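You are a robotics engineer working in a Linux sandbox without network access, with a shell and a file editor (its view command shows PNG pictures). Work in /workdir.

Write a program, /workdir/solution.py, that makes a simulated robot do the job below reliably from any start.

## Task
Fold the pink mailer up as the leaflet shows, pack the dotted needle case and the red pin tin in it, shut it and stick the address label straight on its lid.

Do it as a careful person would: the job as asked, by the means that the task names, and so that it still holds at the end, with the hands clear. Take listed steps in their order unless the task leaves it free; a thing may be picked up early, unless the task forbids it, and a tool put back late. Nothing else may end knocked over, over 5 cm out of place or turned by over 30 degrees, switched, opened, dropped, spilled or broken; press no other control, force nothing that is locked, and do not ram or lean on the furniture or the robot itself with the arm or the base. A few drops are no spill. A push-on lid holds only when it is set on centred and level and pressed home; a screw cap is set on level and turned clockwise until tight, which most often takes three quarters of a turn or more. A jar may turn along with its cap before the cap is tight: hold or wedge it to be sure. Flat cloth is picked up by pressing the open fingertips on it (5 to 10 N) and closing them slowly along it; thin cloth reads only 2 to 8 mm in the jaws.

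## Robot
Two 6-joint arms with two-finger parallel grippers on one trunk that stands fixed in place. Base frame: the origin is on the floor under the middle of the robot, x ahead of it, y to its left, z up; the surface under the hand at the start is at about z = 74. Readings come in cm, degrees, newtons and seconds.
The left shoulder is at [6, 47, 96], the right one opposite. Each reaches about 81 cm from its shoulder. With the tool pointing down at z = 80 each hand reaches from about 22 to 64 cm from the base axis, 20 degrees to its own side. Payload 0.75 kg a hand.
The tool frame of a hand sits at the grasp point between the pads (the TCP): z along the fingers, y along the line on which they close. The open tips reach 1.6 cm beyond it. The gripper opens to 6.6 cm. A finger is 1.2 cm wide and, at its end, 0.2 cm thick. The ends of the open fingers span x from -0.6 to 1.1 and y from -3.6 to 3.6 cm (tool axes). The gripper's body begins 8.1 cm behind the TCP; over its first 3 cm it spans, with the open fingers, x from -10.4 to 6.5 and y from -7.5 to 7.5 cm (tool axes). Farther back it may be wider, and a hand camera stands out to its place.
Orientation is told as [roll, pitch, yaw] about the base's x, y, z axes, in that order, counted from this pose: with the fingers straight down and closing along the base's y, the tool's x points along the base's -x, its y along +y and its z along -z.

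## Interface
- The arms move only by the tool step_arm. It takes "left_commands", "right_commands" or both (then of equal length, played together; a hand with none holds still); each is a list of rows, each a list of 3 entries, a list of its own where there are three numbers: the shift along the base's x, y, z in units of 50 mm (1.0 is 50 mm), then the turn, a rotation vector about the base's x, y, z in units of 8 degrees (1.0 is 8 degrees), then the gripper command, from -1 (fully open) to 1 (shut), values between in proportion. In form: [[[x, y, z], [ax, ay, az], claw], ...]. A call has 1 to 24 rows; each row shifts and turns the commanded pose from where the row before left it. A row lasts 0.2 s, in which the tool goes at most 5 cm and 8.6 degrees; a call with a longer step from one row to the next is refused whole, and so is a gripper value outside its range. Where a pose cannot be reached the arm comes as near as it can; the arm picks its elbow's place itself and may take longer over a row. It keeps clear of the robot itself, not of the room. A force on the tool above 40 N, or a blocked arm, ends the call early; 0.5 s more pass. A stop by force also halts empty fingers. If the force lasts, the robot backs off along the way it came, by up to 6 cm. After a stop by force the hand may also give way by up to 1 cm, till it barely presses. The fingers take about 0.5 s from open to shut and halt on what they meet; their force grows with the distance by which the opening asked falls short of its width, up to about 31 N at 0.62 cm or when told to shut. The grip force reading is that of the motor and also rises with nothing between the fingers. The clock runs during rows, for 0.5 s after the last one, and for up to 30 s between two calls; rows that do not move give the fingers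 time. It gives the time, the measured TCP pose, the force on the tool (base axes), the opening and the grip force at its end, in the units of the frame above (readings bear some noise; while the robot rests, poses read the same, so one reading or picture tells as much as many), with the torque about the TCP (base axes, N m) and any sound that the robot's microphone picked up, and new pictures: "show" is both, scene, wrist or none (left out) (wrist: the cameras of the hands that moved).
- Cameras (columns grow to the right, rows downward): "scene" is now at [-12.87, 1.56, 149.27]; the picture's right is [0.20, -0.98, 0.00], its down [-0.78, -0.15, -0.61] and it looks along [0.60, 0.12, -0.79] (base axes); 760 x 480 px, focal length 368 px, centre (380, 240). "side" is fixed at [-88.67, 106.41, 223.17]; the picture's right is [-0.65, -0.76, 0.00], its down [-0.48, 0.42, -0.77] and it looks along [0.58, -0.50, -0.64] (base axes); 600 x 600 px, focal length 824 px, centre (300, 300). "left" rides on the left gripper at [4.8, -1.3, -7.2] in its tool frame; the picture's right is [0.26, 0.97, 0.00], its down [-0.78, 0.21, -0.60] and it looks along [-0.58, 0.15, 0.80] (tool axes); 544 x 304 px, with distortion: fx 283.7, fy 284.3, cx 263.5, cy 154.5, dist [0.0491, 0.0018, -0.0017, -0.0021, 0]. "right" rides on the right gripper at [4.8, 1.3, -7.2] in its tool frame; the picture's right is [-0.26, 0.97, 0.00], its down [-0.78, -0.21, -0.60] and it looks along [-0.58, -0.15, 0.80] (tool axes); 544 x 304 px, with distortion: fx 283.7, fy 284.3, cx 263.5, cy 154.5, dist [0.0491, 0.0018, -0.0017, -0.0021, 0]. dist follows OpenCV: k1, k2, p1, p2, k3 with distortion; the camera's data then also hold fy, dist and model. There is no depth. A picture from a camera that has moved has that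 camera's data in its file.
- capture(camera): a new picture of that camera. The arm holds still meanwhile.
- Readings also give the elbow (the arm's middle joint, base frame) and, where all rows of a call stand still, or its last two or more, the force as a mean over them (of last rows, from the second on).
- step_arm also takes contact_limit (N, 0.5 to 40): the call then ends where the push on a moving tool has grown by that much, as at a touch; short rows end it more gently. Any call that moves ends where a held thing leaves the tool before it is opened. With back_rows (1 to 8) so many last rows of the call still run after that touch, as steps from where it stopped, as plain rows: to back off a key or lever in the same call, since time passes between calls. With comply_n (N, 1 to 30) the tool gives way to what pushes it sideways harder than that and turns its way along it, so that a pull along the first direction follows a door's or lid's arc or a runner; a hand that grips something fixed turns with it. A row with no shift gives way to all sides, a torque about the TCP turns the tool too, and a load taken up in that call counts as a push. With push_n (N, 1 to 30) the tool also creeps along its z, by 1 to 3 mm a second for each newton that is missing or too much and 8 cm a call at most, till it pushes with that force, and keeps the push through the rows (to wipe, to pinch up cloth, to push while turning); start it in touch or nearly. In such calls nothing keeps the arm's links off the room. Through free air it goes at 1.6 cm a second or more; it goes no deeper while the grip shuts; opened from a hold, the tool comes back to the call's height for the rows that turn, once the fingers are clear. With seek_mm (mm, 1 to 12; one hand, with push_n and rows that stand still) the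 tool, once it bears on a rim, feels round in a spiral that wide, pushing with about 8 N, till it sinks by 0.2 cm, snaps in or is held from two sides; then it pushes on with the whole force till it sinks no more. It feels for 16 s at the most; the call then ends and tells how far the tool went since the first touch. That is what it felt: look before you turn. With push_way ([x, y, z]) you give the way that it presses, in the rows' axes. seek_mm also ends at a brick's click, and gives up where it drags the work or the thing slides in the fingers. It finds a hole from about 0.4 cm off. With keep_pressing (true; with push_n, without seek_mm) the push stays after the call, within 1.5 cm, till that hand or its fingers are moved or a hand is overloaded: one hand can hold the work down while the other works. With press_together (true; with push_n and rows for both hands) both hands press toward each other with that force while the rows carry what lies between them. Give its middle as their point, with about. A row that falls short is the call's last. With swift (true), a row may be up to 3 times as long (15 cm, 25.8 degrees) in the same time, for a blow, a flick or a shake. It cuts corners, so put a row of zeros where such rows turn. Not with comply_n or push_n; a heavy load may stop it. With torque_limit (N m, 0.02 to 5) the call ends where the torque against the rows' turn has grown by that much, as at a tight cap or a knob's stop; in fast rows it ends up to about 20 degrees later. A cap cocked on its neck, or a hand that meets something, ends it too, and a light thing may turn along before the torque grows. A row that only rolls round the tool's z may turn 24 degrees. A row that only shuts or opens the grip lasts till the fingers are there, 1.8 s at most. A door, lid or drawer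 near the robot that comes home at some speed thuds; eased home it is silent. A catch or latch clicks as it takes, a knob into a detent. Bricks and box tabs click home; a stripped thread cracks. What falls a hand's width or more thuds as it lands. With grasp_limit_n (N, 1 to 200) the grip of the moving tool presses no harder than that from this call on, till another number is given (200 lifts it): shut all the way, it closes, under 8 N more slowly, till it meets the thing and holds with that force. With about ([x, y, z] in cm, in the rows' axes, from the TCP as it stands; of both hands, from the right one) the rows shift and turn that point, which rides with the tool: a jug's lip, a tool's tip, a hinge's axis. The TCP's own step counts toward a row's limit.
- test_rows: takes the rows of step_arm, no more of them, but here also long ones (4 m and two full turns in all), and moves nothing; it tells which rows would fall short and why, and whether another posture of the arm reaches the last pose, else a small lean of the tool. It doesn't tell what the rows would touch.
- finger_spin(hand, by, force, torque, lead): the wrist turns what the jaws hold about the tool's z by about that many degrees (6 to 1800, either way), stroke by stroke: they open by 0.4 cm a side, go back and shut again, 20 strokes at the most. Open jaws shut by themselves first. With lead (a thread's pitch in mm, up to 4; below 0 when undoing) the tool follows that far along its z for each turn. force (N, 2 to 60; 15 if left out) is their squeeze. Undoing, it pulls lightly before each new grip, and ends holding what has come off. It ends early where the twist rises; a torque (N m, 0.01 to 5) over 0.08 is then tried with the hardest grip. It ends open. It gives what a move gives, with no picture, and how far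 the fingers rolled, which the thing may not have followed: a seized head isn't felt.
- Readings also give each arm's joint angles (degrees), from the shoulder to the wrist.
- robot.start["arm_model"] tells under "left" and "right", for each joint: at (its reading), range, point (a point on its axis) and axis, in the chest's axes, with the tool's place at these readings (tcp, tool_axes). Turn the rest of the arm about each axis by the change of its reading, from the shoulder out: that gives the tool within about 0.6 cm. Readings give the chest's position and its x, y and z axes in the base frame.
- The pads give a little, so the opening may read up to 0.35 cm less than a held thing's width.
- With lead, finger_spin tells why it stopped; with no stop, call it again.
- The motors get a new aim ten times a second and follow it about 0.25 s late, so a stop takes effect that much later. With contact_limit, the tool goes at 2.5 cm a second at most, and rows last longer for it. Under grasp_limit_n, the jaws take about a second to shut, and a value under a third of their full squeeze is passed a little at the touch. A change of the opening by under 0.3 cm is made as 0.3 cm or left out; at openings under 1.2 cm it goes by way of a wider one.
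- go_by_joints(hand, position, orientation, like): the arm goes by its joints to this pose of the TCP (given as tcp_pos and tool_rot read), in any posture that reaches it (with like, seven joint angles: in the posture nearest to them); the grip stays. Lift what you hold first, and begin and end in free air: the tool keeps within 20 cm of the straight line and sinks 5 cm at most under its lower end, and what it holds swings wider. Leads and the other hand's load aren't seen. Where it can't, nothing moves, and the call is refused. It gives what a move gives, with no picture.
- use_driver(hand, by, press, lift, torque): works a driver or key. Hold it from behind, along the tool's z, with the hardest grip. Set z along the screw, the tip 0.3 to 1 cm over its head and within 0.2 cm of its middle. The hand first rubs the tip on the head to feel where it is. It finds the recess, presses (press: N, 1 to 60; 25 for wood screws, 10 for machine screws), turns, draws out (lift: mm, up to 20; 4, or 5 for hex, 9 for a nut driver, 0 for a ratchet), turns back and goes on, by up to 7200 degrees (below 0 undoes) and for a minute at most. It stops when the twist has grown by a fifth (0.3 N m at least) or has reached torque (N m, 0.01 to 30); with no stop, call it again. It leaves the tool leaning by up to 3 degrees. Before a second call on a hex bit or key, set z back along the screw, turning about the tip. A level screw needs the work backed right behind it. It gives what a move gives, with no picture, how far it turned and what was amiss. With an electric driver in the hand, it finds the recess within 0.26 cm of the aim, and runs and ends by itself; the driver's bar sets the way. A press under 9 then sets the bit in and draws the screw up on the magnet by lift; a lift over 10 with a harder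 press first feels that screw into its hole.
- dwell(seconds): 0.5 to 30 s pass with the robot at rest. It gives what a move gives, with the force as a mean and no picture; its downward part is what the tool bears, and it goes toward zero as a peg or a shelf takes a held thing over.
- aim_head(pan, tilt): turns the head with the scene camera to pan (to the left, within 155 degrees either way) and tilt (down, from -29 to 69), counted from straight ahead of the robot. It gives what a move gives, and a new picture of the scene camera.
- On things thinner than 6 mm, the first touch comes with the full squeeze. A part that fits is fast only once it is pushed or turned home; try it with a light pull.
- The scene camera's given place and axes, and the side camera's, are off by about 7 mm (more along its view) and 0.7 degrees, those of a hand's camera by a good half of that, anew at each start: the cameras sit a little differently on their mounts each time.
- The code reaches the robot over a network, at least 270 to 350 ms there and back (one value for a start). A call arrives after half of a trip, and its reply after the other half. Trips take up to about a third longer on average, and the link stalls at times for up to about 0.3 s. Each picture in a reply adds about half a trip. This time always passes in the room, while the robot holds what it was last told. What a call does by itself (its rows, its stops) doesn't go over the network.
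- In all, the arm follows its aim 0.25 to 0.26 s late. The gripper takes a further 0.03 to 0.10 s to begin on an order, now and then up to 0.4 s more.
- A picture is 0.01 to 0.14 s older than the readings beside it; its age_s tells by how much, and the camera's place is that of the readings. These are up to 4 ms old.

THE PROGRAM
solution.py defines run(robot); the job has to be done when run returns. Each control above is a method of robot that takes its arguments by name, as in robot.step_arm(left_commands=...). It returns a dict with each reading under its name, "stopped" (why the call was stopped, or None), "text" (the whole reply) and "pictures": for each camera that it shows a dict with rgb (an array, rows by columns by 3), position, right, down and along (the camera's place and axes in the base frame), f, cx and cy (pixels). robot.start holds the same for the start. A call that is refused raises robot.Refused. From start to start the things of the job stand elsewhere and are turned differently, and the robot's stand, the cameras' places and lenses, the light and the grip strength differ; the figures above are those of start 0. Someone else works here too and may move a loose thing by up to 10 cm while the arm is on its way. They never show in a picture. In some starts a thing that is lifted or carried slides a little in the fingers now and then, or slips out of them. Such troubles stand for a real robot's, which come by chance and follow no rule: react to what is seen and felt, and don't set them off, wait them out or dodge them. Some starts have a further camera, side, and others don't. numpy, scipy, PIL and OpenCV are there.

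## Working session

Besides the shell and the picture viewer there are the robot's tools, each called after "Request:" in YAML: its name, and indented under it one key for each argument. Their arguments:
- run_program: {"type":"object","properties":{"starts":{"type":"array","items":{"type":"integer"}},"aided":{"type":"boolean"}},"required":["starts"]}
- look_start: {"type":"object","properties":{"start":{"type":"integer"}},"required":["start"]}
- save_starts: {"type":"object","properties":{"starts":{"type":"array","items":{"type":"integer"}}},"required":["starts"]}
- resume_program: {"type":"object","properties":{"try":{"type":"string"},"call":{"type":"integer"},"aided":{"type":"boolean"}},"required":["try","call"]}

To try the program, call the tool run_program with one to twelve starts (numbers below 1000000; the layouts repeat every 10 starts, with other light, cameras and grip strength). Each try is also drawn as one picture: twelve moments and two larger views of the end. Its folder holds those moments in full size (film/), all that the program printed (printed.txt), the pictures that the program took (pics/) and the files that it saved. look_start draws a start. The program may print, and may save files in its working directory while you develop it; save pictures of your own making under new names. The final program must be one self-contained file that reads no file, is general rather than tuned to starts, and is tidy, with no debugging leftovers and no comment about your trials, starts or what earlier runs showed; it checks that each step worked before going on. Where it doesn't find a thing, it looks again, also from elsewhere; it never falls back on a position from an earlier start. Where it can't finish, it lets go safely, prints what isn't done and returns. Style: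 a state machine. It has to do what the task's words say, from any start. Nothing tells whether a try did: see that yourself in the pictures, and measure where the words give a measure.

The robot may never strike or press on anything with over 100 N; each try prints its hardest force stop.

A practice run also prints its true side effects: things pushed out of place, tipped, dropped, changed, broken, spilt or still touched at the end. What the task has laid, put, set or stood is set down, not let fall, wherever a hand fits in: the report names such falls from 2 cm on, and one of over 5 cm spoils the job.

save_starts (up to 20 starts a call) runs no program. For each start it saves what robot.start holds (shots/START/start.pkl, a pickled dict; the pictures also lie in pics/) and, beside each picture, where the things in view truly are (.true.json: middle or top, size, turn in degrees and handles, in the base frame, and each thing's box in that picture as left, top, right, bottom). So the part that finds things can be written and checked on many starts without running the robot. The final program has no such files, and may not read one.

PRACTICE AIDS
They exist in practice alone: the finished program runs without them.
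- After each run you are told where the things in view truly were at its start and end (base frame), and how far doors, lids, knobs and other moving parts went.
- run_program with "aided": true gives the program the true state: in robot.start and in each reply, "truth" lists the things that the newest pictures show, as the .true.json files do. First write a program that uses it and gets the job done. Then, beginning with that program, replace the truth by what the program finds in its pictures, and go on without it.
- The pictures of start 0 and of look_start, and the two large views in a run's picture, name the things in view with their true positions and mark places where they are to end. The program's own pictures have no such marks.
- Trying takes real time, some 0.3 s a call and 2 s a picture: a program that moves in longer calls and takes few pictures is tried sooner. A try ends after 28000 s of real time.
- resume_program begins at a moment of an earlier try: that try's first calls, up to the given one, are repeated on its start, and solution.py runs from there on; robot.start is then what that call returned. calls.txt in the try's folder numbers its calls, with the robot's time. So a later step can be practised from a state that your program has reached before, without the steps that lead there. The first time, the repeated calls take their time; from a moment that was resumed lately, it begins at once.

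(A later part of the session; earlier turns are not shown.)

```bash
cd /workdir; cat dev/fold.py
```

```text
# ----------------------------------------------------------------- folding

SQUARE = -90                            # the mailer's yaw when its lid points away from the robot


def rest_angle(bend, held=False):
    """Where a crease comes to rest after it has been bent this far, and perhaps held there a while."""
    return (0.625 if held else 0.55) * max(bend - 8, 0)


def across(R, way):
    """The line on which the jaws close, pointing the same way as `way`."""
    return R[:, 1] * np.sign(R[:, 1] @ way)


def outward(box, name):
    """The way in which a flap points while the mailer lies flat."""
    return box.way(*PANELS[name][2], 0)


def free_edge(box, name, aside):
    """A point on the outer face of a flap's free edge, and the way in which the flap points."""
    _, _, out, outline = PANELS[name]
    u, v = np.multiply(out, np.dot(outline, out).max()) + aside * np.abs(out[::-1])
    return box.at(u, v, -SKIN, name), box.frames[name][0] @ vec(*out, 0)


def stance(box, s, out, ahead, roll):
    """Tool axes for a hand that leans out to side s and towards the front; at roll 0 its camera is on the lid's side."""
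    return leaning(box.way(s * np.tan(np.radians(out)), -np.tan(np.radians(ahead)), 1),
                   box.way(-s * sin(roll), cos(roll), 0))


def spring(box, name, rest, stiffness, radius):
    """The force with which a flap must be pushed at this distance from its crease."""
    angle = box.angle[name]
    return stiffness * max(angle - max(rest, rest_angle(angle)), 0) / radius * box.frames[name][0][:, 2]


def against(box, name, u, v, R):
    """Where the shut fingers go to touch a panel's outer face, their tip before the point (u, v)."""
    axes = box.frames[name][0]
    fingers = np.array([(x, y * (0.2 + 0.25 * back), -back) for back in np.arange(0, 6, 0.25) for y in (-1, 1)
                        for x in np.linspace(-0.6 - 0.42 * back, 0.6 + 0.15 * back, 7)]) @ R.T @ axes
    reach = max(z for x, y, z in fingers if inside_outline(PANELS[name][3], (u + x, v + y)))
    return box.at(u, v, -SKIN - reach, name)


def under_edge(box, name, aside, R, width, out, bite=1.4):
    """Where the hand is when the pad of its outer finger bears a raised flap."""
    edge, way = free_edge(box, name, aside)
    pad = -R[:, 2]
    if way @ out < pad @ out:
        pad = way
    bite = min(bite, (edge[2] - box.place[2] - 0.25) / max(pad[2], 0.01)) if way @ out > 0 else bite
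    return edge - bite * pad - across(R, out) * width / 2


class Folder(Base):
    def __init__(self, robot):
        super().__init__(robot)
        self.nudge = {-1: 0.06, 1: 0.06}    # side: how much further in a fingertip is set on its rim

    def hand(self, s):
        """The arm on the side of the mailer where u has this sign."""
        return self.right if s > 0 else self.left

    def room(self, arm, tip, R, width=GAPE):
        """How freely a hand stands at a pose: 1 is enough."""
        return min(ease(arm, tip, R) / 5, 2 * clearance(hull(tip, R, width), self.blocks), 1.5)

    def look_pose(self, s):
        return self.box.at(17 * s, -1.5, 10.5), stance(self.box, s, 5, 4, -90)

    def look(self, *outcomes, shift=1.0, twist=4):
        """Draws both hands back and measures the mailer; each outcome is a guess, {crease: (angle, doubt)}."""
        for attempt in range(3):
            if attempt:
                self.belief.expect(outcomes[0] if outcomes else {})
                self.survey(70 if self.box.angle["front"] > 60 else 180)
            self.travel({self.hand(s): self.look_pose(s) for s in (-1, 1)}, OPEN, show="wrist", grasp_limit_n=200)
            self.views, best, share = [self.view(arm.name) for arm in self.arms], None, 0.0
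            for outcome in outcomes or [{}]:
                trial = self.belief.copy()
                trial.expect(outcome)
                trial.loosen(shift, twist)
                found = trial.observe(self.views, (0, -9, 9), 70)
                self.report("  guess", round(found, 2))
                if found > share:
                    best, share = trial, found
                if share > 0.93:
                    break
            if share > FITS:
                self.adopt(best)
                self.report("look", round(share, 2))
                return
        raise Lost

    def shown(self, name):
        """Whether the last look has confirmed the edges of a panel."""
        for view in self.views:
            view.correct(self.belief.state)
        agree, count = self.belief.agreement(self.views, self.box, [NAMES.index(name)])
        self.report("  shown", name, agree, count)
        return agree >= max(0.45 * count, 5)

    def glance(self, arm):
        """Checks in a hand's picture that the mailer is still about where it was taken to be."""
        before = self.box
        self.belief.loosen(0.7, 2)
        share = self.belief.observe([self.view(arm.name)])
        self.adopt(self.belief)
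        self.report("  glance", round(share, 2), self.box.place - before.place, round(self.box.yaw - before.yaw, 1))
        return share > FITS and np.linalg.norm(self.box.place - before.place) < 2.5 and abs(self.box.yaw - before.yaw) < 6

    def approach(self, poses, grips, back=7):
        """Takes hands to {arm: (tip, R)}, the last stretch along their fingers."""
        paths = {arm: arm.swing_to(tip - back * R[:, 2], R) for arm, (tip, R) in poses.items()}
        longest = max(map(len, paths.values()))
        for arm, (tip, R) in poses.items():
            paths[arm][0].grip = grips[arm]
            paths[arm] += [Way()] * (longest - len(paths[arm])) + [Way(tip - 1.5 * R[:, 2], rows=3), Way(tip, rows=3)]
        self.move(paths, step=4.5, swing=8, grasp_limit_n=200)

    @staticmethod
    def sunk(arm):
        """Whether the fingertips have slid off what they were to bear on."""
        return arm.tip[2] < arm.aimed[0][2] - 1.2

    def press(self, arm, force=21):
        """Presses down with the fingertips where they stand, until the arm reads this force."""
        for _ in range(5):
            missing = force - arm.force[2]
            if self.sunk(arm) or missing < 3 and arm.push[2]:
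                break
            self.go(arm, Way(push=arm.push - np.clip(0.75 * missing, 2, 13) * Z, rows=2), free=False, leading=0)
        self.report("   press", arm.push, arm.force)

    def leave(self, *arms, back=8):
        """Draws hands back along their fingers."""
        self.move({arm: [Way(push=np.zeros(3), rows=2), Way(arm.aimed[0] - back * arm.aimed[1][:, 2])]
                          for arm in arms})

    def let_go(self, arm, width=3.0, back=7):
        self.insist(arm, Way(push=np.zeros(3)), Way(grip=jaws(width), rows=4))
        self.leave(arm, back=back)

    def free_spot(self, flap):
        """The place along a flap's free edge at which to take it: one where no loose thing is in a finger's way."""
        def space(aside):
            finger = self.box.at(flap[1] * (FLAP_U + 1.2), aside)
            return min([np.linalg.norm(finger - thing.place) - thing.radius for thing in self.things] + [2.5]) - 0.1 * abs(aside)

        if flap[0] == "inner":
            return max((0, -1.7, 1.7, -3.3, 3.3), key=space)
        return 3.2 if flap == "front" else 7.1

    def lift_plan(self, arm, name, aside):
        """The best upright stance and inward tilt for lifting a flat flap, after their score."""
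        edge, out = free_edge(self.box, name, aside)[0], outward(self.box, name)
        along, options = np.cross(Z, out), []
        for slant in (0, 0.18, -0.18, 0.36, -0.36):
            for camera in (along, -along):
                R = leaning(Z + slant * along, camera)
                first = self.room(arm, edge - 2.4 * out, turn(7 * along) @ R)
                for tilt in (42, 37, 32, 27):
                    tilted = turn(-tilt * along) @ R
                    free = min(first, self.room(arm, edge - 6.5 * out + 3 * across(tilted, out), tilted), 1)
                    options.append((4 * free + tilt / 42 - (3 if name == "front" else 1.2) * abs(slant)
                                    - 0.001 * np.linalg.norm(rotvec(R @ arm.aimed[1].T)), R, tilt))
                    if free >= min(first, 1):
                        break
        return max(options, key=lambda option: option[0])

    def lift_edge(self, arm, name, aside):
        """Clamps a flat flap between one fingertip at its edge and one pressed on the card, and tips it up."""
        _, upright, tilt = self.lift_plan(arm, name, aside)
        edge, out = free_edge(self.box, name, aside)[0], outward(self.box, name)
        along = np.cross(Z, out)
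        self.report("  lift", name, tilt, round(upright[:, 2] @ along, 2))

        def posed(finger, side, lean, width, **more):
            R = turn(lean * along) @ upright
            return Way(finger - side * across(R, out) * width / 2, R, **more)

        start = posed(edge + 0.6 * out + 5 * Z, 1, 5.5, GAPE)
        self.travel({arm: (start.tip, start.R)}, OPEN, show="wrist")
        if not self.glance(arm):
            return False
        edge = free_edge(self.box, name, aside)[0]
        start = posed(edge + 0.6 * out + 0.6 * Z, 1, 5.5, GAPE)
        self.go(arm, Way(start.tip + 1.5 * Z, rows=2), Way(start.tip, rows=3), grasp_limit_n=200)
        self.go(arm, Way(rows=5), Way(start.tip - 1.3 * out, rows=10), Way(rows=1), free=False,
                push_n=3, push_way=[0, 0, -1])
        tip, R = arm.pose()
        finger = edge - 0.7 * out + (tip + across(R, out) * GAPE / 2 - edge)[2] * Z
        self.belief.state[POSE[:2]] -= 0.9 * out[:2]
        arm.goal = arm.solve(posed(finger, 1, 5.5, GAPE).tip, start.R, arm.goal)[0]
        arm.told = arm.goal + arm.lead
        steps = [(3.4, GAPE), (2.4, 6.28), (1.3, 5.96)] if name == "front" else [(3.9, GAPE), (2.9, 6.28), (1.9, 5.96), (0.9, 5.64)]
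        self.go(arm, posed(finger, 1, *steps[0], push=-10 * Z - 3 * out, rows=4), free=False, leading=0)
        self.press(arm, 24)
        push = arm.push
        self.go(arm, *[posed(finger + 0.115 * max(2.4 - lean, 0) * Z - (GAPE - width) / 4 * out, 1, lean, width,
                             grip=jaws(width), push=push, rows=4) for lean, width in steps[1:]], free=False, leading=0)
        self.grip(arm, SHUT, 6)
        clamped, (tip, R) = arm.width, arm.aimed
        anchor = tip - across(R, out) * clamped / 2
        for leans in (np.linspace(steps[-1][0], -16, 7), np.linspace(-16, -tilt, 7)):
            self.go(arm, *[posed(anchor, -1, lean, clamped - 0.6 * sin(lean) ** 2, push=push, rows=2)
                           for lean in leans[1:]], free=False)
            self.report("   tilt", round(leans[-1]), round(clamped, 2), arm.width, arm.force)
            held = arm.width > clamped - 1.0
            if not held:
                break
        tip, R = arm.aimed
        self.insist(arm, Way(push=0.6 * push), Way(tip + 0.2 * across(R, out), grip=jaws(arm.width + 0.45), rows=2),
                    Way(anchor + across(R, out) * GAPE / 2 + 0.3 * Z, grip=OPEN, rows=2),
                    Way(tip + out + 3.5 * Z, turn(0.4 * tilt * along) @ R))
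        self.belief.expect({name: (rest_angle((1.35 if "ear" in name[0] else 1.0) * tilt) if held else 4, 6)})
        return held

    def route(self, goal, goal_yaw):
        """Poses, (place, yaw), through which the mailer slides to a goal, clear of things."""
        box, twist = self.box, wrap(goal_yaw - self.box.yaw)
        card, stops = box.local(box.edges()[0][::3]), [(box.place, box.yaw)]
        blocks = self.blocks + [(vec(goal[0] + 28, -70, 70), vec(120, 70, 100))]
        shifts = np.array([(x, y, 0) for x in np.arange(-6, 6.1, 0.5) for y in np.arange(-10, 10.1, 0.5)])
        for k in np.linspace(0, 1, max(int(abs(twist) / 12), 3) + 1):
            yaw, places = box.yaw + k * twist, box.place + k * (goal - box.place) + shifts
            cost = (crowding(places[:, None] + card @ turn(Z * yaw).T, blocks, self.things)
                    + 0.004 * (shifts ** 2).sum(1) + 0.004 * ((places - stops[-1][0]) ** 2).sum(1))
            stops.append((places[cost.argmin()], yaw))
        return stops[1:-1] + [(goal, box.yaw + twist)]

    def carried(self, tip, R, stop):
        """Where a hand that holds the mailer is once the mailer has come to (place, yaw)."""
        Q = turn(Z * (stop[1] - self.box.yaw))
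        return stop[0] + Q @ (tip - self.box.place), Q @ R

    def reached(self, arm, tip, R, stops):
        """The first stops of a route, as far as a hand that holds the mailer at this pose can follow it."""
        q = arm.posture(tip, R)[0]
        for k, stop in enumerate(stops):
            pose = self.carried(tip, R, stop)
            q, miss = arm.solve(*pose, q)
            if miss > 0.1 or np.abs(q[:, None] - arm.limits).min() < 2 or clearance(hull(*pose, 1), self.blocks) < 1:
                return stops[:k]
        return stops

    def take_plan(self, arm, name, aside, stops):
        """The best stance for taking a raised flap, after its score, and how much of a route the hand can follow in it."""
        edge, out = free_edge(self.box, name, aside)[0], outward(self.box, name)
        tip, along, options = edge - 2.4 * out + 2 * Z, np.cross(out, Z), []
        for slant in (0, 0.15, -0.15, 0.3, -0.3):
            for camera in (-along, along):
                R = leaning(Z + 0.2 * out + slant * along, camera)
                part = self.reached(arm, tip - 2 * out, R, stops)
                options.append((min(self.room(arm, tip, R), 1) + len(part) / len(stops) - abs(slant)
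                                - 0.001 * np.linalg.norm(rotvec(R @ arm.aimed[1].T)), R, part))
        return max(options, key=lambda option: option[0])

    def hold_plan(self, arm, name, aside, R):
        """Where the other hand holds the mailer down while this one takes a flap."""
        box, holder, options = self.box, self.other(arm), []
        edge, out = free_edge(box, name, aside)[0], outward(box, name)
        body = np.vstack([hull(edge - 2.4 * out - 5 * R[:, 2], R), hull(edge - 2.4 * out, R), hull(edge - 4.4 * out + 2 * Z, R, 1)])
        spots = [(0, 9), (0, 16), (5, 16), (-5, 16)] if name == "front" else [
            (-name[1] * u, v) for u, v in ((5, aside), (7, aside), (7, aside / 2), (5, 0), (7, -3), (1, aside))]
        for rank, (u, v) in enumerate(spots):
            for lean in (-out, holder.side * Y, unit(holder.side * Y - 1.01 * out)):
                for camera in (out, np.cross(out, Z), np.cross(Z, out)):
                    tip, axes = box.at(u, v, SKIN), leaning(Z + 0.47 * lean, camera)
                    apart = gap(body, np.vstack([hull(tip, axes, 0), hull(tip - 7 * axes[:, 2], axes, 0)]))
                    options.append((min(apart, 4) + 3 * min(self.room(holder, tip, axes, 0), 1) - 0.08 * rank, (tip, axes)))
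        return max(options, key=lambda option: option[0])[1]

    def take_flap(self, arm, name, aside, R):
        """Takes a raised flap between the jaws, turning it nearly upright."""
        box, holder, out, ways = self.box, self.other(arm), outward(self.box, name), []
< truncated lines 282-301 >
...     box, options = self.box, []
        for s in (-1, 1):
            for lean in (10, 25):
                arm, tip, R = self.hand(s), box.at(3.0 * s, -8.4, 0, "front"), stance(box, s, lean, 90 - box.angle["front"], -90)
                part = self.reached(arm, tip, R, stops)
                options.append((min(self.room(arm, tip, R, 3.6), 1) + len(part) / len(stops) - lean / 200, arm, tip, R, part))
        _, arm, tip, R, part = max(options, key=lambda option: option[0])
        self.travel({self.other(arm): self.rest_pose(self.other(arm))})
        self.approach({arm: (tip, R)}, {arm: jaws(3.6)}, 7)
        self.grip(arm, SHUT)
        self.report("  front held", arm.name, arm.width, len(part), len(stops))
        if part and 0.1 < arm.width < 0.7:
            self.drag(arm, part)
        self.let_go(arm, 3.6)

    def drag(self, arm, stops):
        """Slides the mailer, held by one hand, through these (place, yaw)."""
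        tip, R = arm.aimed
        ways = [Way(*self.carried(tip + 0.4 * Z, R, stop)) for stop in stops]
        self.belief.loosen(2, 8)
        self.go(arm, Way(tip + 0.4 * Z, rows=2), *ways, Way(ways[-1].tip - 0.4 * Z, rows=3), step=1.2, swing=4, holding=True)
        self.belief.state[POSE] = *stops[-1][0], wrap(stops[-1][1])

    def bend_front(self, target):
        """Pushes the raised front wall over, so far that it springs back to upright."""
        box, arm, holder, ways = self.box, self.right, self.left, []
        rest = box.angle["front"]
        for angle in np.linspace(rest, target, 14):
            bent = box.bent({"front": angle})
            R = stance(box, 1, 8, np.interp(angle, (25, 110), (7, 25)), -90)
            width = np.interp(angle, (60, 130), (GAPE, 4.5))
            ways.append(Way(under_edge(bent, "front", 2.6, R, width, -box.v), R, jaws(width),
                            spring(bent, "front", rest, 0.67, 4.6) * (0.7, 0.7, 1) + 1.5 * box.v * (angle < 70)
                            - 0.4 * max(angle - 142, 0) * Z, rows=2))
        hold = box.at(-4.5, 3.2, SKIN), stance(box, -1, 33, -8, 90)
        self.approach({arm: (ways[0].tip - 1.0 * box.v, ways[0].R), holder: hold}, {arm: ways[0].grip, holder: SHUT}, 6)
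        self.press(holder, 25)
        for part in (ways[:8], ways[8:] + [Way(rows=24)]):
            self.go(arm, *part, free=False)
            self.report("   front", box.local(arm.tip) - box.local(arm.aimed[0]), arm.force)
        back = [way for way in ways[::-1] if way.tip @ box.v > under_edge(box.bent({"front": 84}), "front", 2.6, way.R, 6, -box.v) @ box.v]
        self.go(arm, *[Way(way.tip, way.R, way.grip) for way in back[1::2] + back[-1:]], Way(back[-1].tip - 0.5 * box.v + 5 * Z))
        self.leave(holder)

    @staticmethod
    def ear_pinch(box):
        """The pose in which the fingers lie along the left back ear, slanted towards the lid."""
        R = box.frames["back ear", -1][0]
        return box.at(-9.8, 8.45, 0, ("back ear", -1)), leaning(R @ vec(-cos(36), sin(36), 0), R[:, 1])

    def bend_back(self, target):
        """Pinches the left back ear and rolls the back wall over the base, where the other hand presses it down."""
        box, arm, helper, ear, ways = self.box, self.left, self.right, ("back ear", -1), []
        for angle in np.linspace(max(box.angle["back"], 14), target, 15):
            bent = box.bent({"back": angle, ear: np.interp(angle, (14, 90, 143, 153), (43, 0, -28, -46))})
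            ways.append(Way(*self.ear_pinch(bent), push=-np.interp(angle, (60, 143, 153), (0, 8, 1)) * Z, rows=2))
        self.approach({arm: (ways[0].tip, ways[0].R)}, {arm: jaws(3.2)}, 5)
        self.grip(arm, SHUT)
        self.report("  pinch", arm.width)
        if not 0.1 < arm.width < 0.7:
            self.leave(arm)
            return
        for part in (ways[1:8], ways[8:-1]):
            self.go(arm, *part, holding=True)
            self.report("   roll", arm.tip - arm.aimed[0], rotvec(arm.pose()[1] @ arm.aimed[1].T), arm.force, arm.width)
        R = stance(box, 1, 20, 2, 180)
        above, down = (against(box.bent({"back": angle}), "back", 1.5, 10, R) for angle in (128, target))
        self.travel({helper: (above + vec(1, -9, 6), R)}, SHUT)
        self.approach({helper: (above, R)}, {helper: SHUT}, 4)
        self.move({arm: [Way(rows=6), ways[-1]], helper: [Way(down, push=-5 * Z - 1.5 * box.v), Way(push=-11 * Z - 3 * box.v, rows=6)]}, free=False)
        self.report("   borne", box.local(helper.tip) - box.local(helper.aimed[0]), helper.force, arm.tip - arm.aimed[0], arm.force, arm.width)
        self.press(helper, 16)
        self.go(helper, Way(rows=22), free=False)
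        self.report("   borne", box.local(helper.tip) - box.local(helper.aimed[0]), helper.force, arm.tip - arm.aimed[0], arm.force, arm.width)
        self.move({arm: [Way(rows=1), ways[-2]], helper: [Way(push=np.zeros(3), rows=2), Way(above + Z, rows=4), Way(above + vec(1, -9, 6))]})
        self.travel({helper: self.look_pose(1)})
        self.go(arm, *ways[-3:7:-1])
        self.grip(arm, jaws(3.5))
        self.leave(arm, back=6)

    def hold_base(self, s):
        """Where the other hand holds the base down while side s is folded."""
        box = self.box
        return box.at(-3.8 * s, 0.3, SKIN), stance(box, -s, 13, 11, 0)

    def ear_ways(self, ear, target):
        """A fingertip's path round an ear's hinge, from behind the ear to the target angle."""
        box, (kind, s), ways = self.box, ear, []
        t, rest, wall = (1 if kind == "back ear" else -1), box.angle[ear], PANELS[ear][0]
        stances = np.array(((40, -24, -100), (44, 0, -118), (44, 14, -162)) if t > 0 else
                           ((34, -10, -55), (42, -8, -80), (42, -9, -105)))
        for angle in np.linspace(-44 if t > 0 else -46, target, 15):
            bent = box.bent({ear: angle, wall: box.angle[wall] + np.interp(angle, (80, 140), (0, 7))})
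            R = stance(box, s, *[np.interp(angle, (0, 75, 150), column) for column in stances.T])
            radius = np.interp(angle, (30, 85, 135), (3.9, 3.2, 4.0))
            height = np.interp(angle, (10, 85, 150), (1.3, 1.8, 1.1))
            ways.append(Way(against(bent, ear, (EAR_U + radius) * s, (HALF_V + height) * t, R), R,
                            push=0.7 * spring(bent, ear, rest, 0.2, radius) * (1 - (angle > 90) * abs(box.v)), rows=2))
            ways[-1].angle = angle
        return ways[1:] if t < 0 and clearance(hull(ways[0].tip, ways[0].R, 0), self.blocks) < 1.8 else ways

    def bend_ears(self, s, ears):
        """Pushes ears of one side far into the box, so that they spring back to square."""
        arm, holder = self.hand(s), self.hand(-s)
        for k, ear in enumerate(ears):
            target = 152 if ear[0] == "back ear" else 147
            ways = self.ear_ways(ear, target)
            poses = {arm: (ways[0].tip, ways[0].R), **({} if k else {holder: self.hold_base(s)})}
            self.approach(poses, {arm: SHUT, holder: SHUT}, 8)
            if not k:
                self.press(holder)
            for part in (ways[1:11], ways[11:] + [Way(rows=16)]):
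                self.go(arm, *part, free=False)
                self.report("   ear", self.box.local(arm.tip) - self.box.local(arm.aimed[0]), arm.force)
            back = [Way(way.tip, way.R) for way in ways[-2::-1] if way.angle > 70]
            self.go(arm, *back, Way(back[-1].tip - 7 * back[-1].R[:, 2]))
            self.belief.expect({ear: (rest_angle(target, True), 10)})
        self.leave(holder, back=9)

    def raise_side(self, s):
        """Pushes a side flap up from the board until it stands by itself."""
        box, arm, holder, flap, out, ways = self.box, self.hand(s), self.hand(-s), ("inner", s), s * self.box.u, []
        aside = self.free_spot(flap)
        for k in np.linspace(0, 1, 10):
            bent = box.bent({("outer", s): box.angle["outer", s] * (1 - k) + 88 * k ** 1.2,
                             ("rim", s): box.angle["rim", s] * (1 - k) + 14 * k, flap: box.angle[flap] * (1 - k) + 28 * k})
            R = stance(box, s, np.interp(k, (0.05, 0.45), (8, 26)), 4, 180)
            width = np.interp(k, (0.4, 1), (GAPE, 4.5))
            ways.append(Way(under_edge(bent, flap, np.interp(k, (0.2, 0.6), (aside, 0)), R, width, out, 1.6 + k), R, jaws(width),
                            (1 + k) * bent.frames[flap][0][:, 2] - out * (1 - k), rows=2))
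        self.approach({arm: (ways[0].tip + 0.8 * out, ways[0].R), holder: self.hold_base(s)}, {arm: OPEN, holder: SHUT}, 8)
        self.press(holder)
        for part in (ways[:4], ways[4:]):
            self.go(arm, *part, free=False)
            self.report("   raise", box.local(arm.tip) - box.local(arm.aimed[0]), arm.force)
        self.go(arm, *[Way(way.tip, way.R, way.grip) for way in ways[-2:4:-1]], Way(ways[5].tip + 0.5 * out + 6 * Z))
        self.leave(holder, back=9)

    def square_wall(self, wall, s):
        """Pinches an ear of a sagging wall and holds the wall upright by it until the crease has set."""
        box, arm, ear, ways = self.box, self.hand(s), (wall + " ear", s), []
        t, lean = (1, 26) if wall == "back" else (-1, -12)
        for angle in np.linspace(box.angle[wall], 92, 3):
            bent = box.bent({wall: angle})
            R = bent.frames[ear][0]
            ways.append(Way(bent.at(s * (EAR_U + 3.1), t * (HALF_V + 2.9), 0, ear),
                            leaning(R @ vec(s * sin(lean), t * cos(lean), 0), -s * t * R[:, 0]), push=-1.5 * len(ways) * Z, rows=3))
        self.approach({arm: (ways[0].tip, ways[0].R)}, {arm: jaws(2.6)}, 5)
        self.grip(arm, SHUT)
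        if 0.1 < arm.width < 0.7:
            self.go(arm, *ways[1:], Way(rows=18), free=False)
            self.belief.expect({wall: (86, 4)})
        self.report("   wall held", arm.width, box.local(arm.tip) - box.local(arm.aimed[0]), arm.force)
        self.let_go(arm, 2.6, 6)

    def press_rim(self, s):
        """Stands a side wall up and bears on its rim with one fingertip, the other one backing the wall.

        That creases the rim, which is too narrow to give before the inner wall does; or it clicks the tab home.
        """
        box, arm, holder, out = self.box, self.hand(s), self.hand(-s), s * self.box.u

        def posed(inward, height, lean, roll=-73, push=None, rows=3):
            R = stance(box, s, lean, 21, roll)
            return Way(box.at(s * (HALF_U - inward - self.nudge[s]), 2.2, height) - across(R, box.v) * GAPE / 2, R, OPEN, push, rows)

        ways = [posed(-9.6, 5.6, 3), posed(-5.2, 5.9, 8), posed(-2.3, 6.6, 11, push=-out), posed(-0.7, 6.9, 13, push=-2 * out),
                posed(0.35, 6.8, 14, push=-2 * out), posed(0.35, 6.3, 14, -72, -2 * out - 4 * Z)]
        self.approach({arm: (ways[0].tip, ways[0].R), holder: self.hold_base(s)}, {arm: OPEN, holder: SHUT}, 8)
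        self.press(holder)
        self.go(arm, *ways[1:], free=False)
        self.report("   on rim", box.local(arm.tip) - box.local(arm.aimed[0]), arm.force)
        self.press(arm, 14)
        if not self.sunk(arm):
            self.go(arm, posed(0.55, 6.1, 12, -70, arm.push - 6 * out - 7 * Z, 5), Way(rows=3), free=False)
            self.report("   broken", box.local(arm.tip) - box.local(arm.aimed[0]), arm.force)
        if self.sunk(arm):
            self.nudge[s] += 0.2 * np.sign((arm.tip - arm.aimed[0]) @ out)
        else:
            self.go(arm, posed(0.65, 5.75, -2, -65, arm.push + 6 * out, 8), free=False)
            self.press(arm, 28)
            self.go(arm, Way(rows=14), free=False)
        self.report("   creased", box.local(arm.tip) - box.local(arm.aimed[0]), arm.force)
        self.insist(arm, Way(push=np.zeros(3), rows=2), posed(0.2, 6.9, 3, -67), posed(-2.5, 7.2, 5, -70), posed(-6, 8.5, 5))
        self.leave(holder, back=9)

    def roll_ways(self, s):
        """The path on which one finger rolls a curled side flap over the ears while the other stands its wall up."""
        box, out, ways = self.box, s * self.box.u, []
        corner = box.at(s * (HALF_U + SKIN), 0, 5.6)
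        for inward, height, lean, force in ((-4.8, 6.3, 33, 0), (0, 6.4, 33, 1), (3.6, 6.4, 33, 1), (3.5, 4.9, 27, 2), (3.4, 3.6, 18, 2),
                                            (3.15, 2.5, 6, 1), (2.95, 1.7, -8, 1)):
            R, finger = stance(box, s, lean, np.interp(lean, (5, 25), (28, 6)), 180), box.at(s * (HALF_U - inward), 0, height)
            width = max((corner - finger) @ out / cos(lean), (corner - finger) @ across(R, out)) if inward > 0 else 4.5
            ways.append(Way(finger + across(R, out) * width / 2, R, jaws(width), -force * (Z + out * (lean > 20)), rows=5))
        return ways

    def latch(self, arm, way, out):
        """Squeezes a rolled side shut and strokes it down, which sets its tab into the slot."""
        clicks, width = self.clicks, GAPE * (1 - way.grip) / 2
        self.go(arm, way, *[Way(way.tip + across(way.R, out) * (width - narrower) / 2, way.R, jaws(narrower), -2 * Z, rows=3)
                            for narrower in np.linspace(width, 1.6, 4)[1:]], free=False, grasp_limit_n=9)
        self.grip(arm, SHUT, 9)
        self.report("   squeezed", arm.width)
        for limit in (9, 16):
            if arm.width > 1.5:
                # The tab has caught on the floor; rocking the hand about the wall's top lifts it on.
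                (tip, R), Q = arm.aimed, turn(10 * np.cross(Z, out))
                pivot = tip + across(R, out) * arm.width / 2 - 4.3 * R[:, 2]
                self.go(arm, Way(pivot + Q @ (tip - pivot), Q @ R, rows=6), Way(rows=4), Way(tip, R, rows=5),
                        free=False, grasp_limit_n=limit)
                self.report("   rocked", limit, arm.width)
        for limit, force in ((7, 13), (6, 17), (9, 21)):
            if self.clicks == clicks and arm.width < 1.3:
                self.go(arm, Way(rows=3), Way(push=-force * Z, rows=5), Way(rows=6), free=False, grasp_limit_n=limit)
                self.report("   pressed", limit, self.box.local(arm.tip), arm.width, arm.force)

    def roll_side(self, s):
        """Rolls a side flap with a creased rim over the ears and into its slot."""
        arm, holder, ways = self.hand(s), self.hand(-s), self.roll_ways(s)
        self.approach({arm: (ways[0].tip, ways[0].R), holder: self.hold_base(s)}, {arm: ways[0].grip, holder: SHUT}, 8)
        self.press(holder)
        for part in (ways[1:3], ways[3:5]):
            self.go(arm, *part, free=False)
            self.report("   over", self.box.local(arm.tip) - self.box.local(arm.aimed[0]), arm.force, arm.width)
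        self.leave(holder, back=9)
        self.travel({holder: self.look_pose(-s)}, OPEN)
        self.go(arm, *ways[5:], free=False)
        self.report("   over", self.box.local(arm.tip) - self.box.local(arm.aimed[0]), arm.force, arm.width)
        self.latch(arm, ways[-1], s * self.box.u)
        self.let_go(arm, GAPE, 8)
        self.report("   left")
```

```bash
cd /workdir; cat dev/arm.py dev/base.py
```

```text
# -------------------------------------------------------------------- arms

JOINTS = [0, 1, 3, 4, 5, 6]                             # the joints that move
PLAY = vec(0.14, 0.78, 0.43, 0.2, 0.2, 0.16)            # lag by friction, degrees
STIFFNESS = vec(1.2, 4.6, 4.0, 0.8, 1.5, 0.2)           # N m per degree


class Stopped(Exception):
    """The robot broke off a move."""


class Arm:
    """One arm: its kinematics, its last reading and what it has been told.

    Poses are those of the point between the fingertips. The joints truly
    stand at their readings plus `offset`, which the hand camera measures.
    """

    def __init__(self, name, start):
        model, chest = start["arm_model"][name], vec(*start["chest position"])
        self.name = name
        self.side = 1 if name == "left" else -1
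        self.zero = np.array(model["at"])[JOINTS]
        self.limits = np.array(model["range"])[JOINTS] + (0.7, -0.7)
        self.limits[2, 0] += 10         # the elbow is never quite stretched
        self.points = np.array(model["point"])[JOINTS] + chest
        self.axes = np.array([unit(a) for a in np.array(model["axis"])[JOINTS]])
        self.home_R = orthonormal(np.array(model["tool_axes"]).T)
        self.home_tip = model["tcp"] + chest + self.home_R @ TIP
        self.offset = np.zeros(6)
        self.read(start)
        self.grip = jaws(self.width)
        self.goal, self.told, self.lead = self.q.copy(), self.q.copy(), np.zeros(6)
        self.push, self.trust = np.zeros(3), 0.0

    def forward(self, q):
        """Fingertip place, tool axes and Jacobian (per degree) at these angles."""
        R, t, points, axes = np.eye(3), np.zeros(3), [], []
        for point, axis, angle in zip(self.points, self.axes, q - self.zero):
            points.append(R @ point + t)
            axes.append(R @ axis)
            Q = turn(axis * angle)
            t, R = t + R @ (point - Q @ point), R @ Q
        tip, axes = R @ self.home_tip + t, np.array(axes)
        return tip, R @ self.home_R, np.vstack([np.radians(np.cross(axes, tip - points).T), axes.T])

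    def inverse(self, tip, R, q):
        """Angles near q for a pose, or for the nearest that can be reached, and by how much they miss it."""
        best, damping, (low, high) = None, 1e-4, self.limits.T
        for _ in range(40):
            at, axes, J = self.forward(q)
            miss = np.r_[tip - at, rotvec(R @ axes.T)]
            if best is None or miss @ miss < best[1] @ best[1] - 1e-5:
                best, damping = (q, miss, J), max(damping / 4, 1e-4)
            else:
                (q, miss, J), damping = best, damping * 10
            if np.abs(miss).max() < 5e-3 or damping > 1:
                break
            pull = J.T @ miss
            J = J * ~((q <= low) & (pull < 0) | (q >= high) & (pull > 0))
            step = np.linalg.solve(J.T @ J + damping * np.eye(6), J.T @ miss)
            q = np.clip(q + step * min(1, 15 / max(np.abs(step).max(), 1e-9)), low, high)
        return best[0], np.abs(best[1]).max()

    def read(self, reply):
        R = from_rpy(reply[self.name + "_tool_rot"])
        tip = reply[self.name + "_tcp_pos"] + R @ TIP
        self.q = self.inverse(tip, R, np.array(reply[self.name + "_joint angles"])[JOINTS])[0]
        self.force = vec(*reply[self.name + "_force"])
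        self.width = reply[self.name + "_gripper_width"]

    def pose(self, q=None):
        return self.forward((self.q if q is None else q) + self.offset)[:2]

    @property
    def tip(self):
        return self.pose()[0]

    @property
    def aimed(self):
        return self.pose(self.goal)

    def solve(self, tip, R, near):
        q, miss = self.inverse(tip, R, near + self.offset)
        return q - self.offset, miss

    def posture(self, tip, R):
        """Angles for a pose with the elbow up and the wrist least twisted, and their miss."""
        waist = self.side * np.degrees(np.arctan2(self.points[0][1] - tip[1], tip[0] - self.points[0][0]))
        guess = (waist, 35, 80, 0, 70) if R[2, 2] < -0.6 or R[0, 2] < 0.7 else (waist + 20, 20, 130, -100, 55)
        found = [self.solve(tip, R, vec(*guess, roll)) for roll in (-110, 0, 110)]
        return min(found, key=lambda option: option[1] + 1e-4 * np.abs(option[0][3:]).sum() + 0.04 * (option[0][4] < 0))

    def swing_to(self, tip, R):
        """Waypoints on a straight line to a pose, the wrist turning the way that its joints allow."""
        start, q = self.aimed[0], self.posture(tip, R)[0]
        parts = int(np.ceil(np.abs(q - self.goal).max() / 30 + 1e-6))
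        return [Way(start + (tip - start) * k / parts, self.pose(self.goal + (q - self.goal) * k / parts)[1])
                for k in range(1, parts + 1)]

    def tcp(self, q):
        tip, R, _ = self.forward(q)
        return tip - R @ TIP, R

    def bracing(self, q, push):
        """Joint offsets with which the tool exerts this force."""
        return np.degrees(self.forward(q)[2][:3].T @ push) / 100 / STIFFNESS

    def stiffness(self):
        """The force, per cm, with which the joints resist a shift of the fingertips."""
        J = self.forward(self.q)[2][:3]
        return np.linalg.inv(np.degrees(J / STIFFNESS) @ J.T / 100)


class Way:
    """A waypoint; what is left out stays. `push`, a force to exert there, ends when the hand moves on."""

    def __init__(self, tip=None, R=None, grip=None, push=None, rows=1):
        self.tip, self.R, self.grip, self.push, self.rows = tip, R, grip, push, rows


class Body:
    """Plays waypoints on both arms, leading each joint by its friction lag."""

    def __init__(self, robot):
        self.robot = robot
        self.left, self.right = self.arms = [Arm(name, robot.start) for name in HANDS]
        self.reply, self.clicks = robot.start, 0

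    def other(self, arm):
        return self.right if arm is self.left else self.left

    def note(self, reply):
        self.reply = reply
        self.clicks += bool(re.search(r"heard:.*click", reply["text"]))
        for arm in self.arms:
            arm.read(reply)
        return reply

    @staticmethod
    def spread(paths, step, swing):
        """Cuts lists of waypoints into rows that run together."""
        rows = {arm: [] for arm in paths}
        last = {arm: (*arm.aimed, arm.grip, arm.push) for arm in paths}
        longest = max(len(ways) for ways in paths.values())
        for ways in zip(*(ways + [Way()] * (longest - len(ways)) for ways in paths.values())):
            legs, count = {}, 1
            for arm, way in zip(paths, ways):
                tip, R, grip, push = last[arm]
                last[arm] = (tip if way.tip is None else way.tip, R if way.R is None else way.R,
                             grip if way.grip is None else way.grip,
                             push * (way.tip is None) if way.push is None else way.push)
                push = push * (way.tip is None or way.push is not None)
                legs[arm] = tip, last[arm][0] - tip, R, rotvec(last[arm][1] @ R.T), push
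                count = max(count, way.rows, np.linalg.norm(legs[arm][1]) / step, np.linalg.norm(legs[arm][3]) / swing)
            count = int(np.ceil(count - 0.01))
            for arm, (tip, shift, R, twist, push) in legs.items():
                rows[arm] += [(tip + shift * k, turn(twist * k) @ R, last[arm][2], push + (last[arm][3] - push) * k)
                              for k in np.arange(1, count + 1) / count]
        return rows

    def move(self, paths, step=3.0, swing=6.0, free=True, leading=20, holding=False, show=None, **options):
        """Runs {arm: [Way, ...]}.

        Unless a hand is `holding` something, the move goes on when card slides off the fingers.
        """
        plans = {}
        for arm, rows in self.spread(paths, step, swing).items():
            goal, lead, plans[arm] = arm.goal, arm.lead, []
            braced = goal + arm.bracing(goal, arm.push)
            for tip, R, grip, push in rows:
                goal, before = arm.solve(tip, R, goal)[0], braced
                braced = goal + arm.bracing(goal, push)
                lead = np.clip(lead + leading * (braced - before), -PLAY, PLAY)
                plans[arm].append((np.clip(braced + lead, *arm.limits.T), grip, goal, lead, push))
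        idle = {arm: (arm.told, arm.grip, arm.goal, arm.lead, arm.push) for arm in self.arms if arm not in plans}
        slips = shortfalls = 0
        while any(plans.values()):
            plans = self.limit_steps(plans)
            pictures = {"show": show} if show and all(len(plan) <= 24 for plan in plans.values()) else {}
            done = self.send({arm: plan[:24] for arm, plan in plans.items()}, {**options, **pictures})
            plans, stop = {arm: plan[done:] for arm, plan in plans.items()}, self.reply["stopped"]
            shortfalls += "out of reach" in self.reply["text"]
            if shortfalls > 8 or stop and ("held thing" not in stop or holding or slips > 5):
                raise Stopped(stop or "out of reach")
            if stop:
                # The stop has taken the preload off both hands, so the idle one gets it back first.
                slips += 1
                plans = {arm: [(arm.told, arm.grip, arm.goal, arm.lead, arm.push)] * 2 + plan
                         for arm, plan in plans.items() if arm not in idle}
                rows = max(map(len, plans.values()))
                plans.update({arm: [entry] * rows for arm, entry in idle.items() if "push_n" not in options})
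        for arm in paths if free else ():
            if not arm.push.any():
                arm.told = arm.told + (1 - arm.trust) * (arm.q - arm.goal)
                arm.trust = 0.6

    @staticmethod
    def limit_steps(plans):
        """Splits rows that the leads have made longer than a row may be."""
        split = {arm: [] for arm in plans}
        for entries in zip(*plans.values()):
            before = {arm: split[arm][-1][0] if split[arm] else arm.told for arm in plans}
            parts = 1
            for arm, entry in zip(plans, entries):
                (p0, R0), (p1, R1) = arm.tcp(before[arm]), arm.tcp(entry[0])
                parts = max(parts, np.linalg.norm(p1 - p0) / 4.7, np.linalg.norm(rotvec(R1 @ R0.T)) / 8.2)
            parts = int(np.ceil(parts))
            for arm, (told, *rest) in zip(plans, entries):
                split[arm] += [(before[arm] + (told - before[arm]) * k / parts, *rest) for k in range(1, parts + 1)]
        return split

    def send(self, plans, options):
        """Plays up to 24 rows; gives how many of them were finished."""
        commands = {}
        for arm, plan in plans.items():
            poses = [arm.tcp(q) for q in [arm.told] + [entry[0] for entry in plan]]
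            commands[arm.name + "_commands"] = [
                [((p1 - p0) / 5).tolist(), (rotvec(R1 @ R0.T) / 8).tolist(), float(entry[1])]
                for (p0, R0), (p1, R1), entry in zip(poses, poses[1:], plan)]
        reply = self.note(self.robot.step_arm(**commands, **options))
        if reply["stopped"]:
            row = int(re.search(r"in row (\d+)|$", reply["stopped"]).group(1) or 1)
        else:
            row = int(re.search(r"out of reach.*?row (\d+)|\Z", reply["text"]).group(1) or 24)
        for arm, plan in plans.items():
            arm.told, arm.grip, arm.goal, arm.lead, arm.push = plan[min(row, len(plan)) - 1]
            arm.trust *= "push_n" not in options
        for arm in self.arms:
            if reply["stopped"] or arm.name + " hand out of reach" in reply["text"]:
                arm.goal, arm.told, arm.lead, arm.push, arm.trust = arm.q.copy(), arm.q.copy(), np.zeros(6), np.zeros(3), 0.0
        return row - bool(reply["stopped"])

    def grip(self, arm, grip, limit=None):
        """Works the jaws alone and waits for them."""
        options = {} if limit is None else {"grasp_limit_n": limit}
        arm.grip = grip
        self.note(self.robot.step_arm(**{arm.name + "_commands": [[[0, 0, 0], [0, 0, 0], grip]]}, **options))

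    def go(self, arm, *ways, **options):
        self.move({arm: list(ways)}, **options)

    def insist(self, arm, *ways):
        """Runs a way out of contact, taking it up again from its second point if the robot breaks it off."""
        try:
            self.go(arm, *ways)
        except Stopped:
            self.go(arm, *ways[1:])

# --------------------------------------------------------------------- job

class Lost(Exception):
    """The mailer cannot be made out from anywhere."""


def leaning(up, x):
    """Tool axes for a hand that stands along `up` from its fingertips."""
    return aim(-np.asarray(up, float), x)


def gaze(arm, target, R, distance):
    """Where the fingertips go for the hand camera to have the target between them."""
    return target - distance * R @ vec(-0.45, 0.13 * arm.side, 0.88)


class Base(Body):
    def __init__(self, robot):
        super().__init__(robot)
        self.belief = Belief()
        self.blocks = [(vec(-30, -70, 70), vec(18, 70, 83.3))]
        self.things, self.views = [], []

    @property
    def box(self):
        return self.belief.box

    def adopt(self, belief):
        self.belief = belief
        for arm in self.arms:
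            arm.offset = belief.state[JOINT[arm.name]].copy()

    def report(self, *words):
        pass

    def view(self, name):
        """The newest picture of a camera, taken now if the last move gave none."""
        picture = self.reply.get("pictures", {}).get(name)
        if picture is None:
            picture = self.robot.capture(camera=name)["pictures"][name]
        view = View(name, picture, {arm.name: arm for arm in self.arms}.get(name))
        view.correct(self.belief.state)
        return view

    def rest_pose(self, arm):
        return vec(27, 38 * arm.side, 97), leaning(Z, -X)

    def travel(self, poses, grip=None, **options):
        """Takes hands to {arm: (tip, R)} on straight lines and lets them settle."""
        paths = {arm: arm.swing_to(*pose) + [Way(rows=1)] for arm, pose in poses.items()}
        for ways in paths.values():
            ways[0].grip = grip
        self.move(paths, step=4.5, swing=8, **options)

    @property
    def level(self):
        """The height of the board."""
        return self.box.place[2] - SKIN

    def survey_pose(self, pan=0, tilt=52):
        """Draws the hands aside and turns the head to the board."""
        self.travel({arm: self.rest_pose(arm) for arm in self.arms}, OPEN)
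        self.note(self.robot.aim_head(pan=pan, tilt=tilt))

    def survey(self, span):
        """Finds the mailer with the head, turned by up to `span` from how it was taken to lie."""
        for pan, tilt in ((0, 52), (12, 58), (-12, 46)):
            self.survey_pose(pan, tilt)
            share = self.belief.search(self.view("scene"), span)
            self.report("head", round(share, 2), self.belief.state[POSE])
            if share > FITS:
                return True
        return False

    def calibrate(self):
        """Shows the mailer to both hand cameras in several postures, which tells the errors of arms and cameras."""
        place, shares = np.clip(self.box.place, (30, -7, 0), (41, 7, 200)), []
        for lean, x, out in ((vec(0, 0.5, 1), -X, 4), (vec(-0.1, 0.1, 1), Y, 13), (vec(0.1, 0.2, 1), X, 11),
                             (vec(0.35, 0.6, 1), Y, 6), (vec(-0.3, -0.1, 1), -X, 12)):
            poses = {}
            for arm in self.arms:
                mirror = vec(1, arm.side, 1)
                R = leaning(lean * mirror, x * mirror)
                tip = gaze(arm, place + (2, out * arm.side, 0), R, 14)
                poses[arm] = vec(tip[0], arm.side * max(arm.side * tip[1], 12 + arm.side * place[1]), max(tip[2], 86)), R
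            self.travel(poses, show="wrist")
            shares.append([self.belief.observe([self.view(arm.name)], reach=60) for arm in self.arms])
            self.adopt(self.belief)
        self.report("calibrate", np.array(shares).T.ravel())
        return (np.array(shares) > FITS).sum(0).min() >= 3
```

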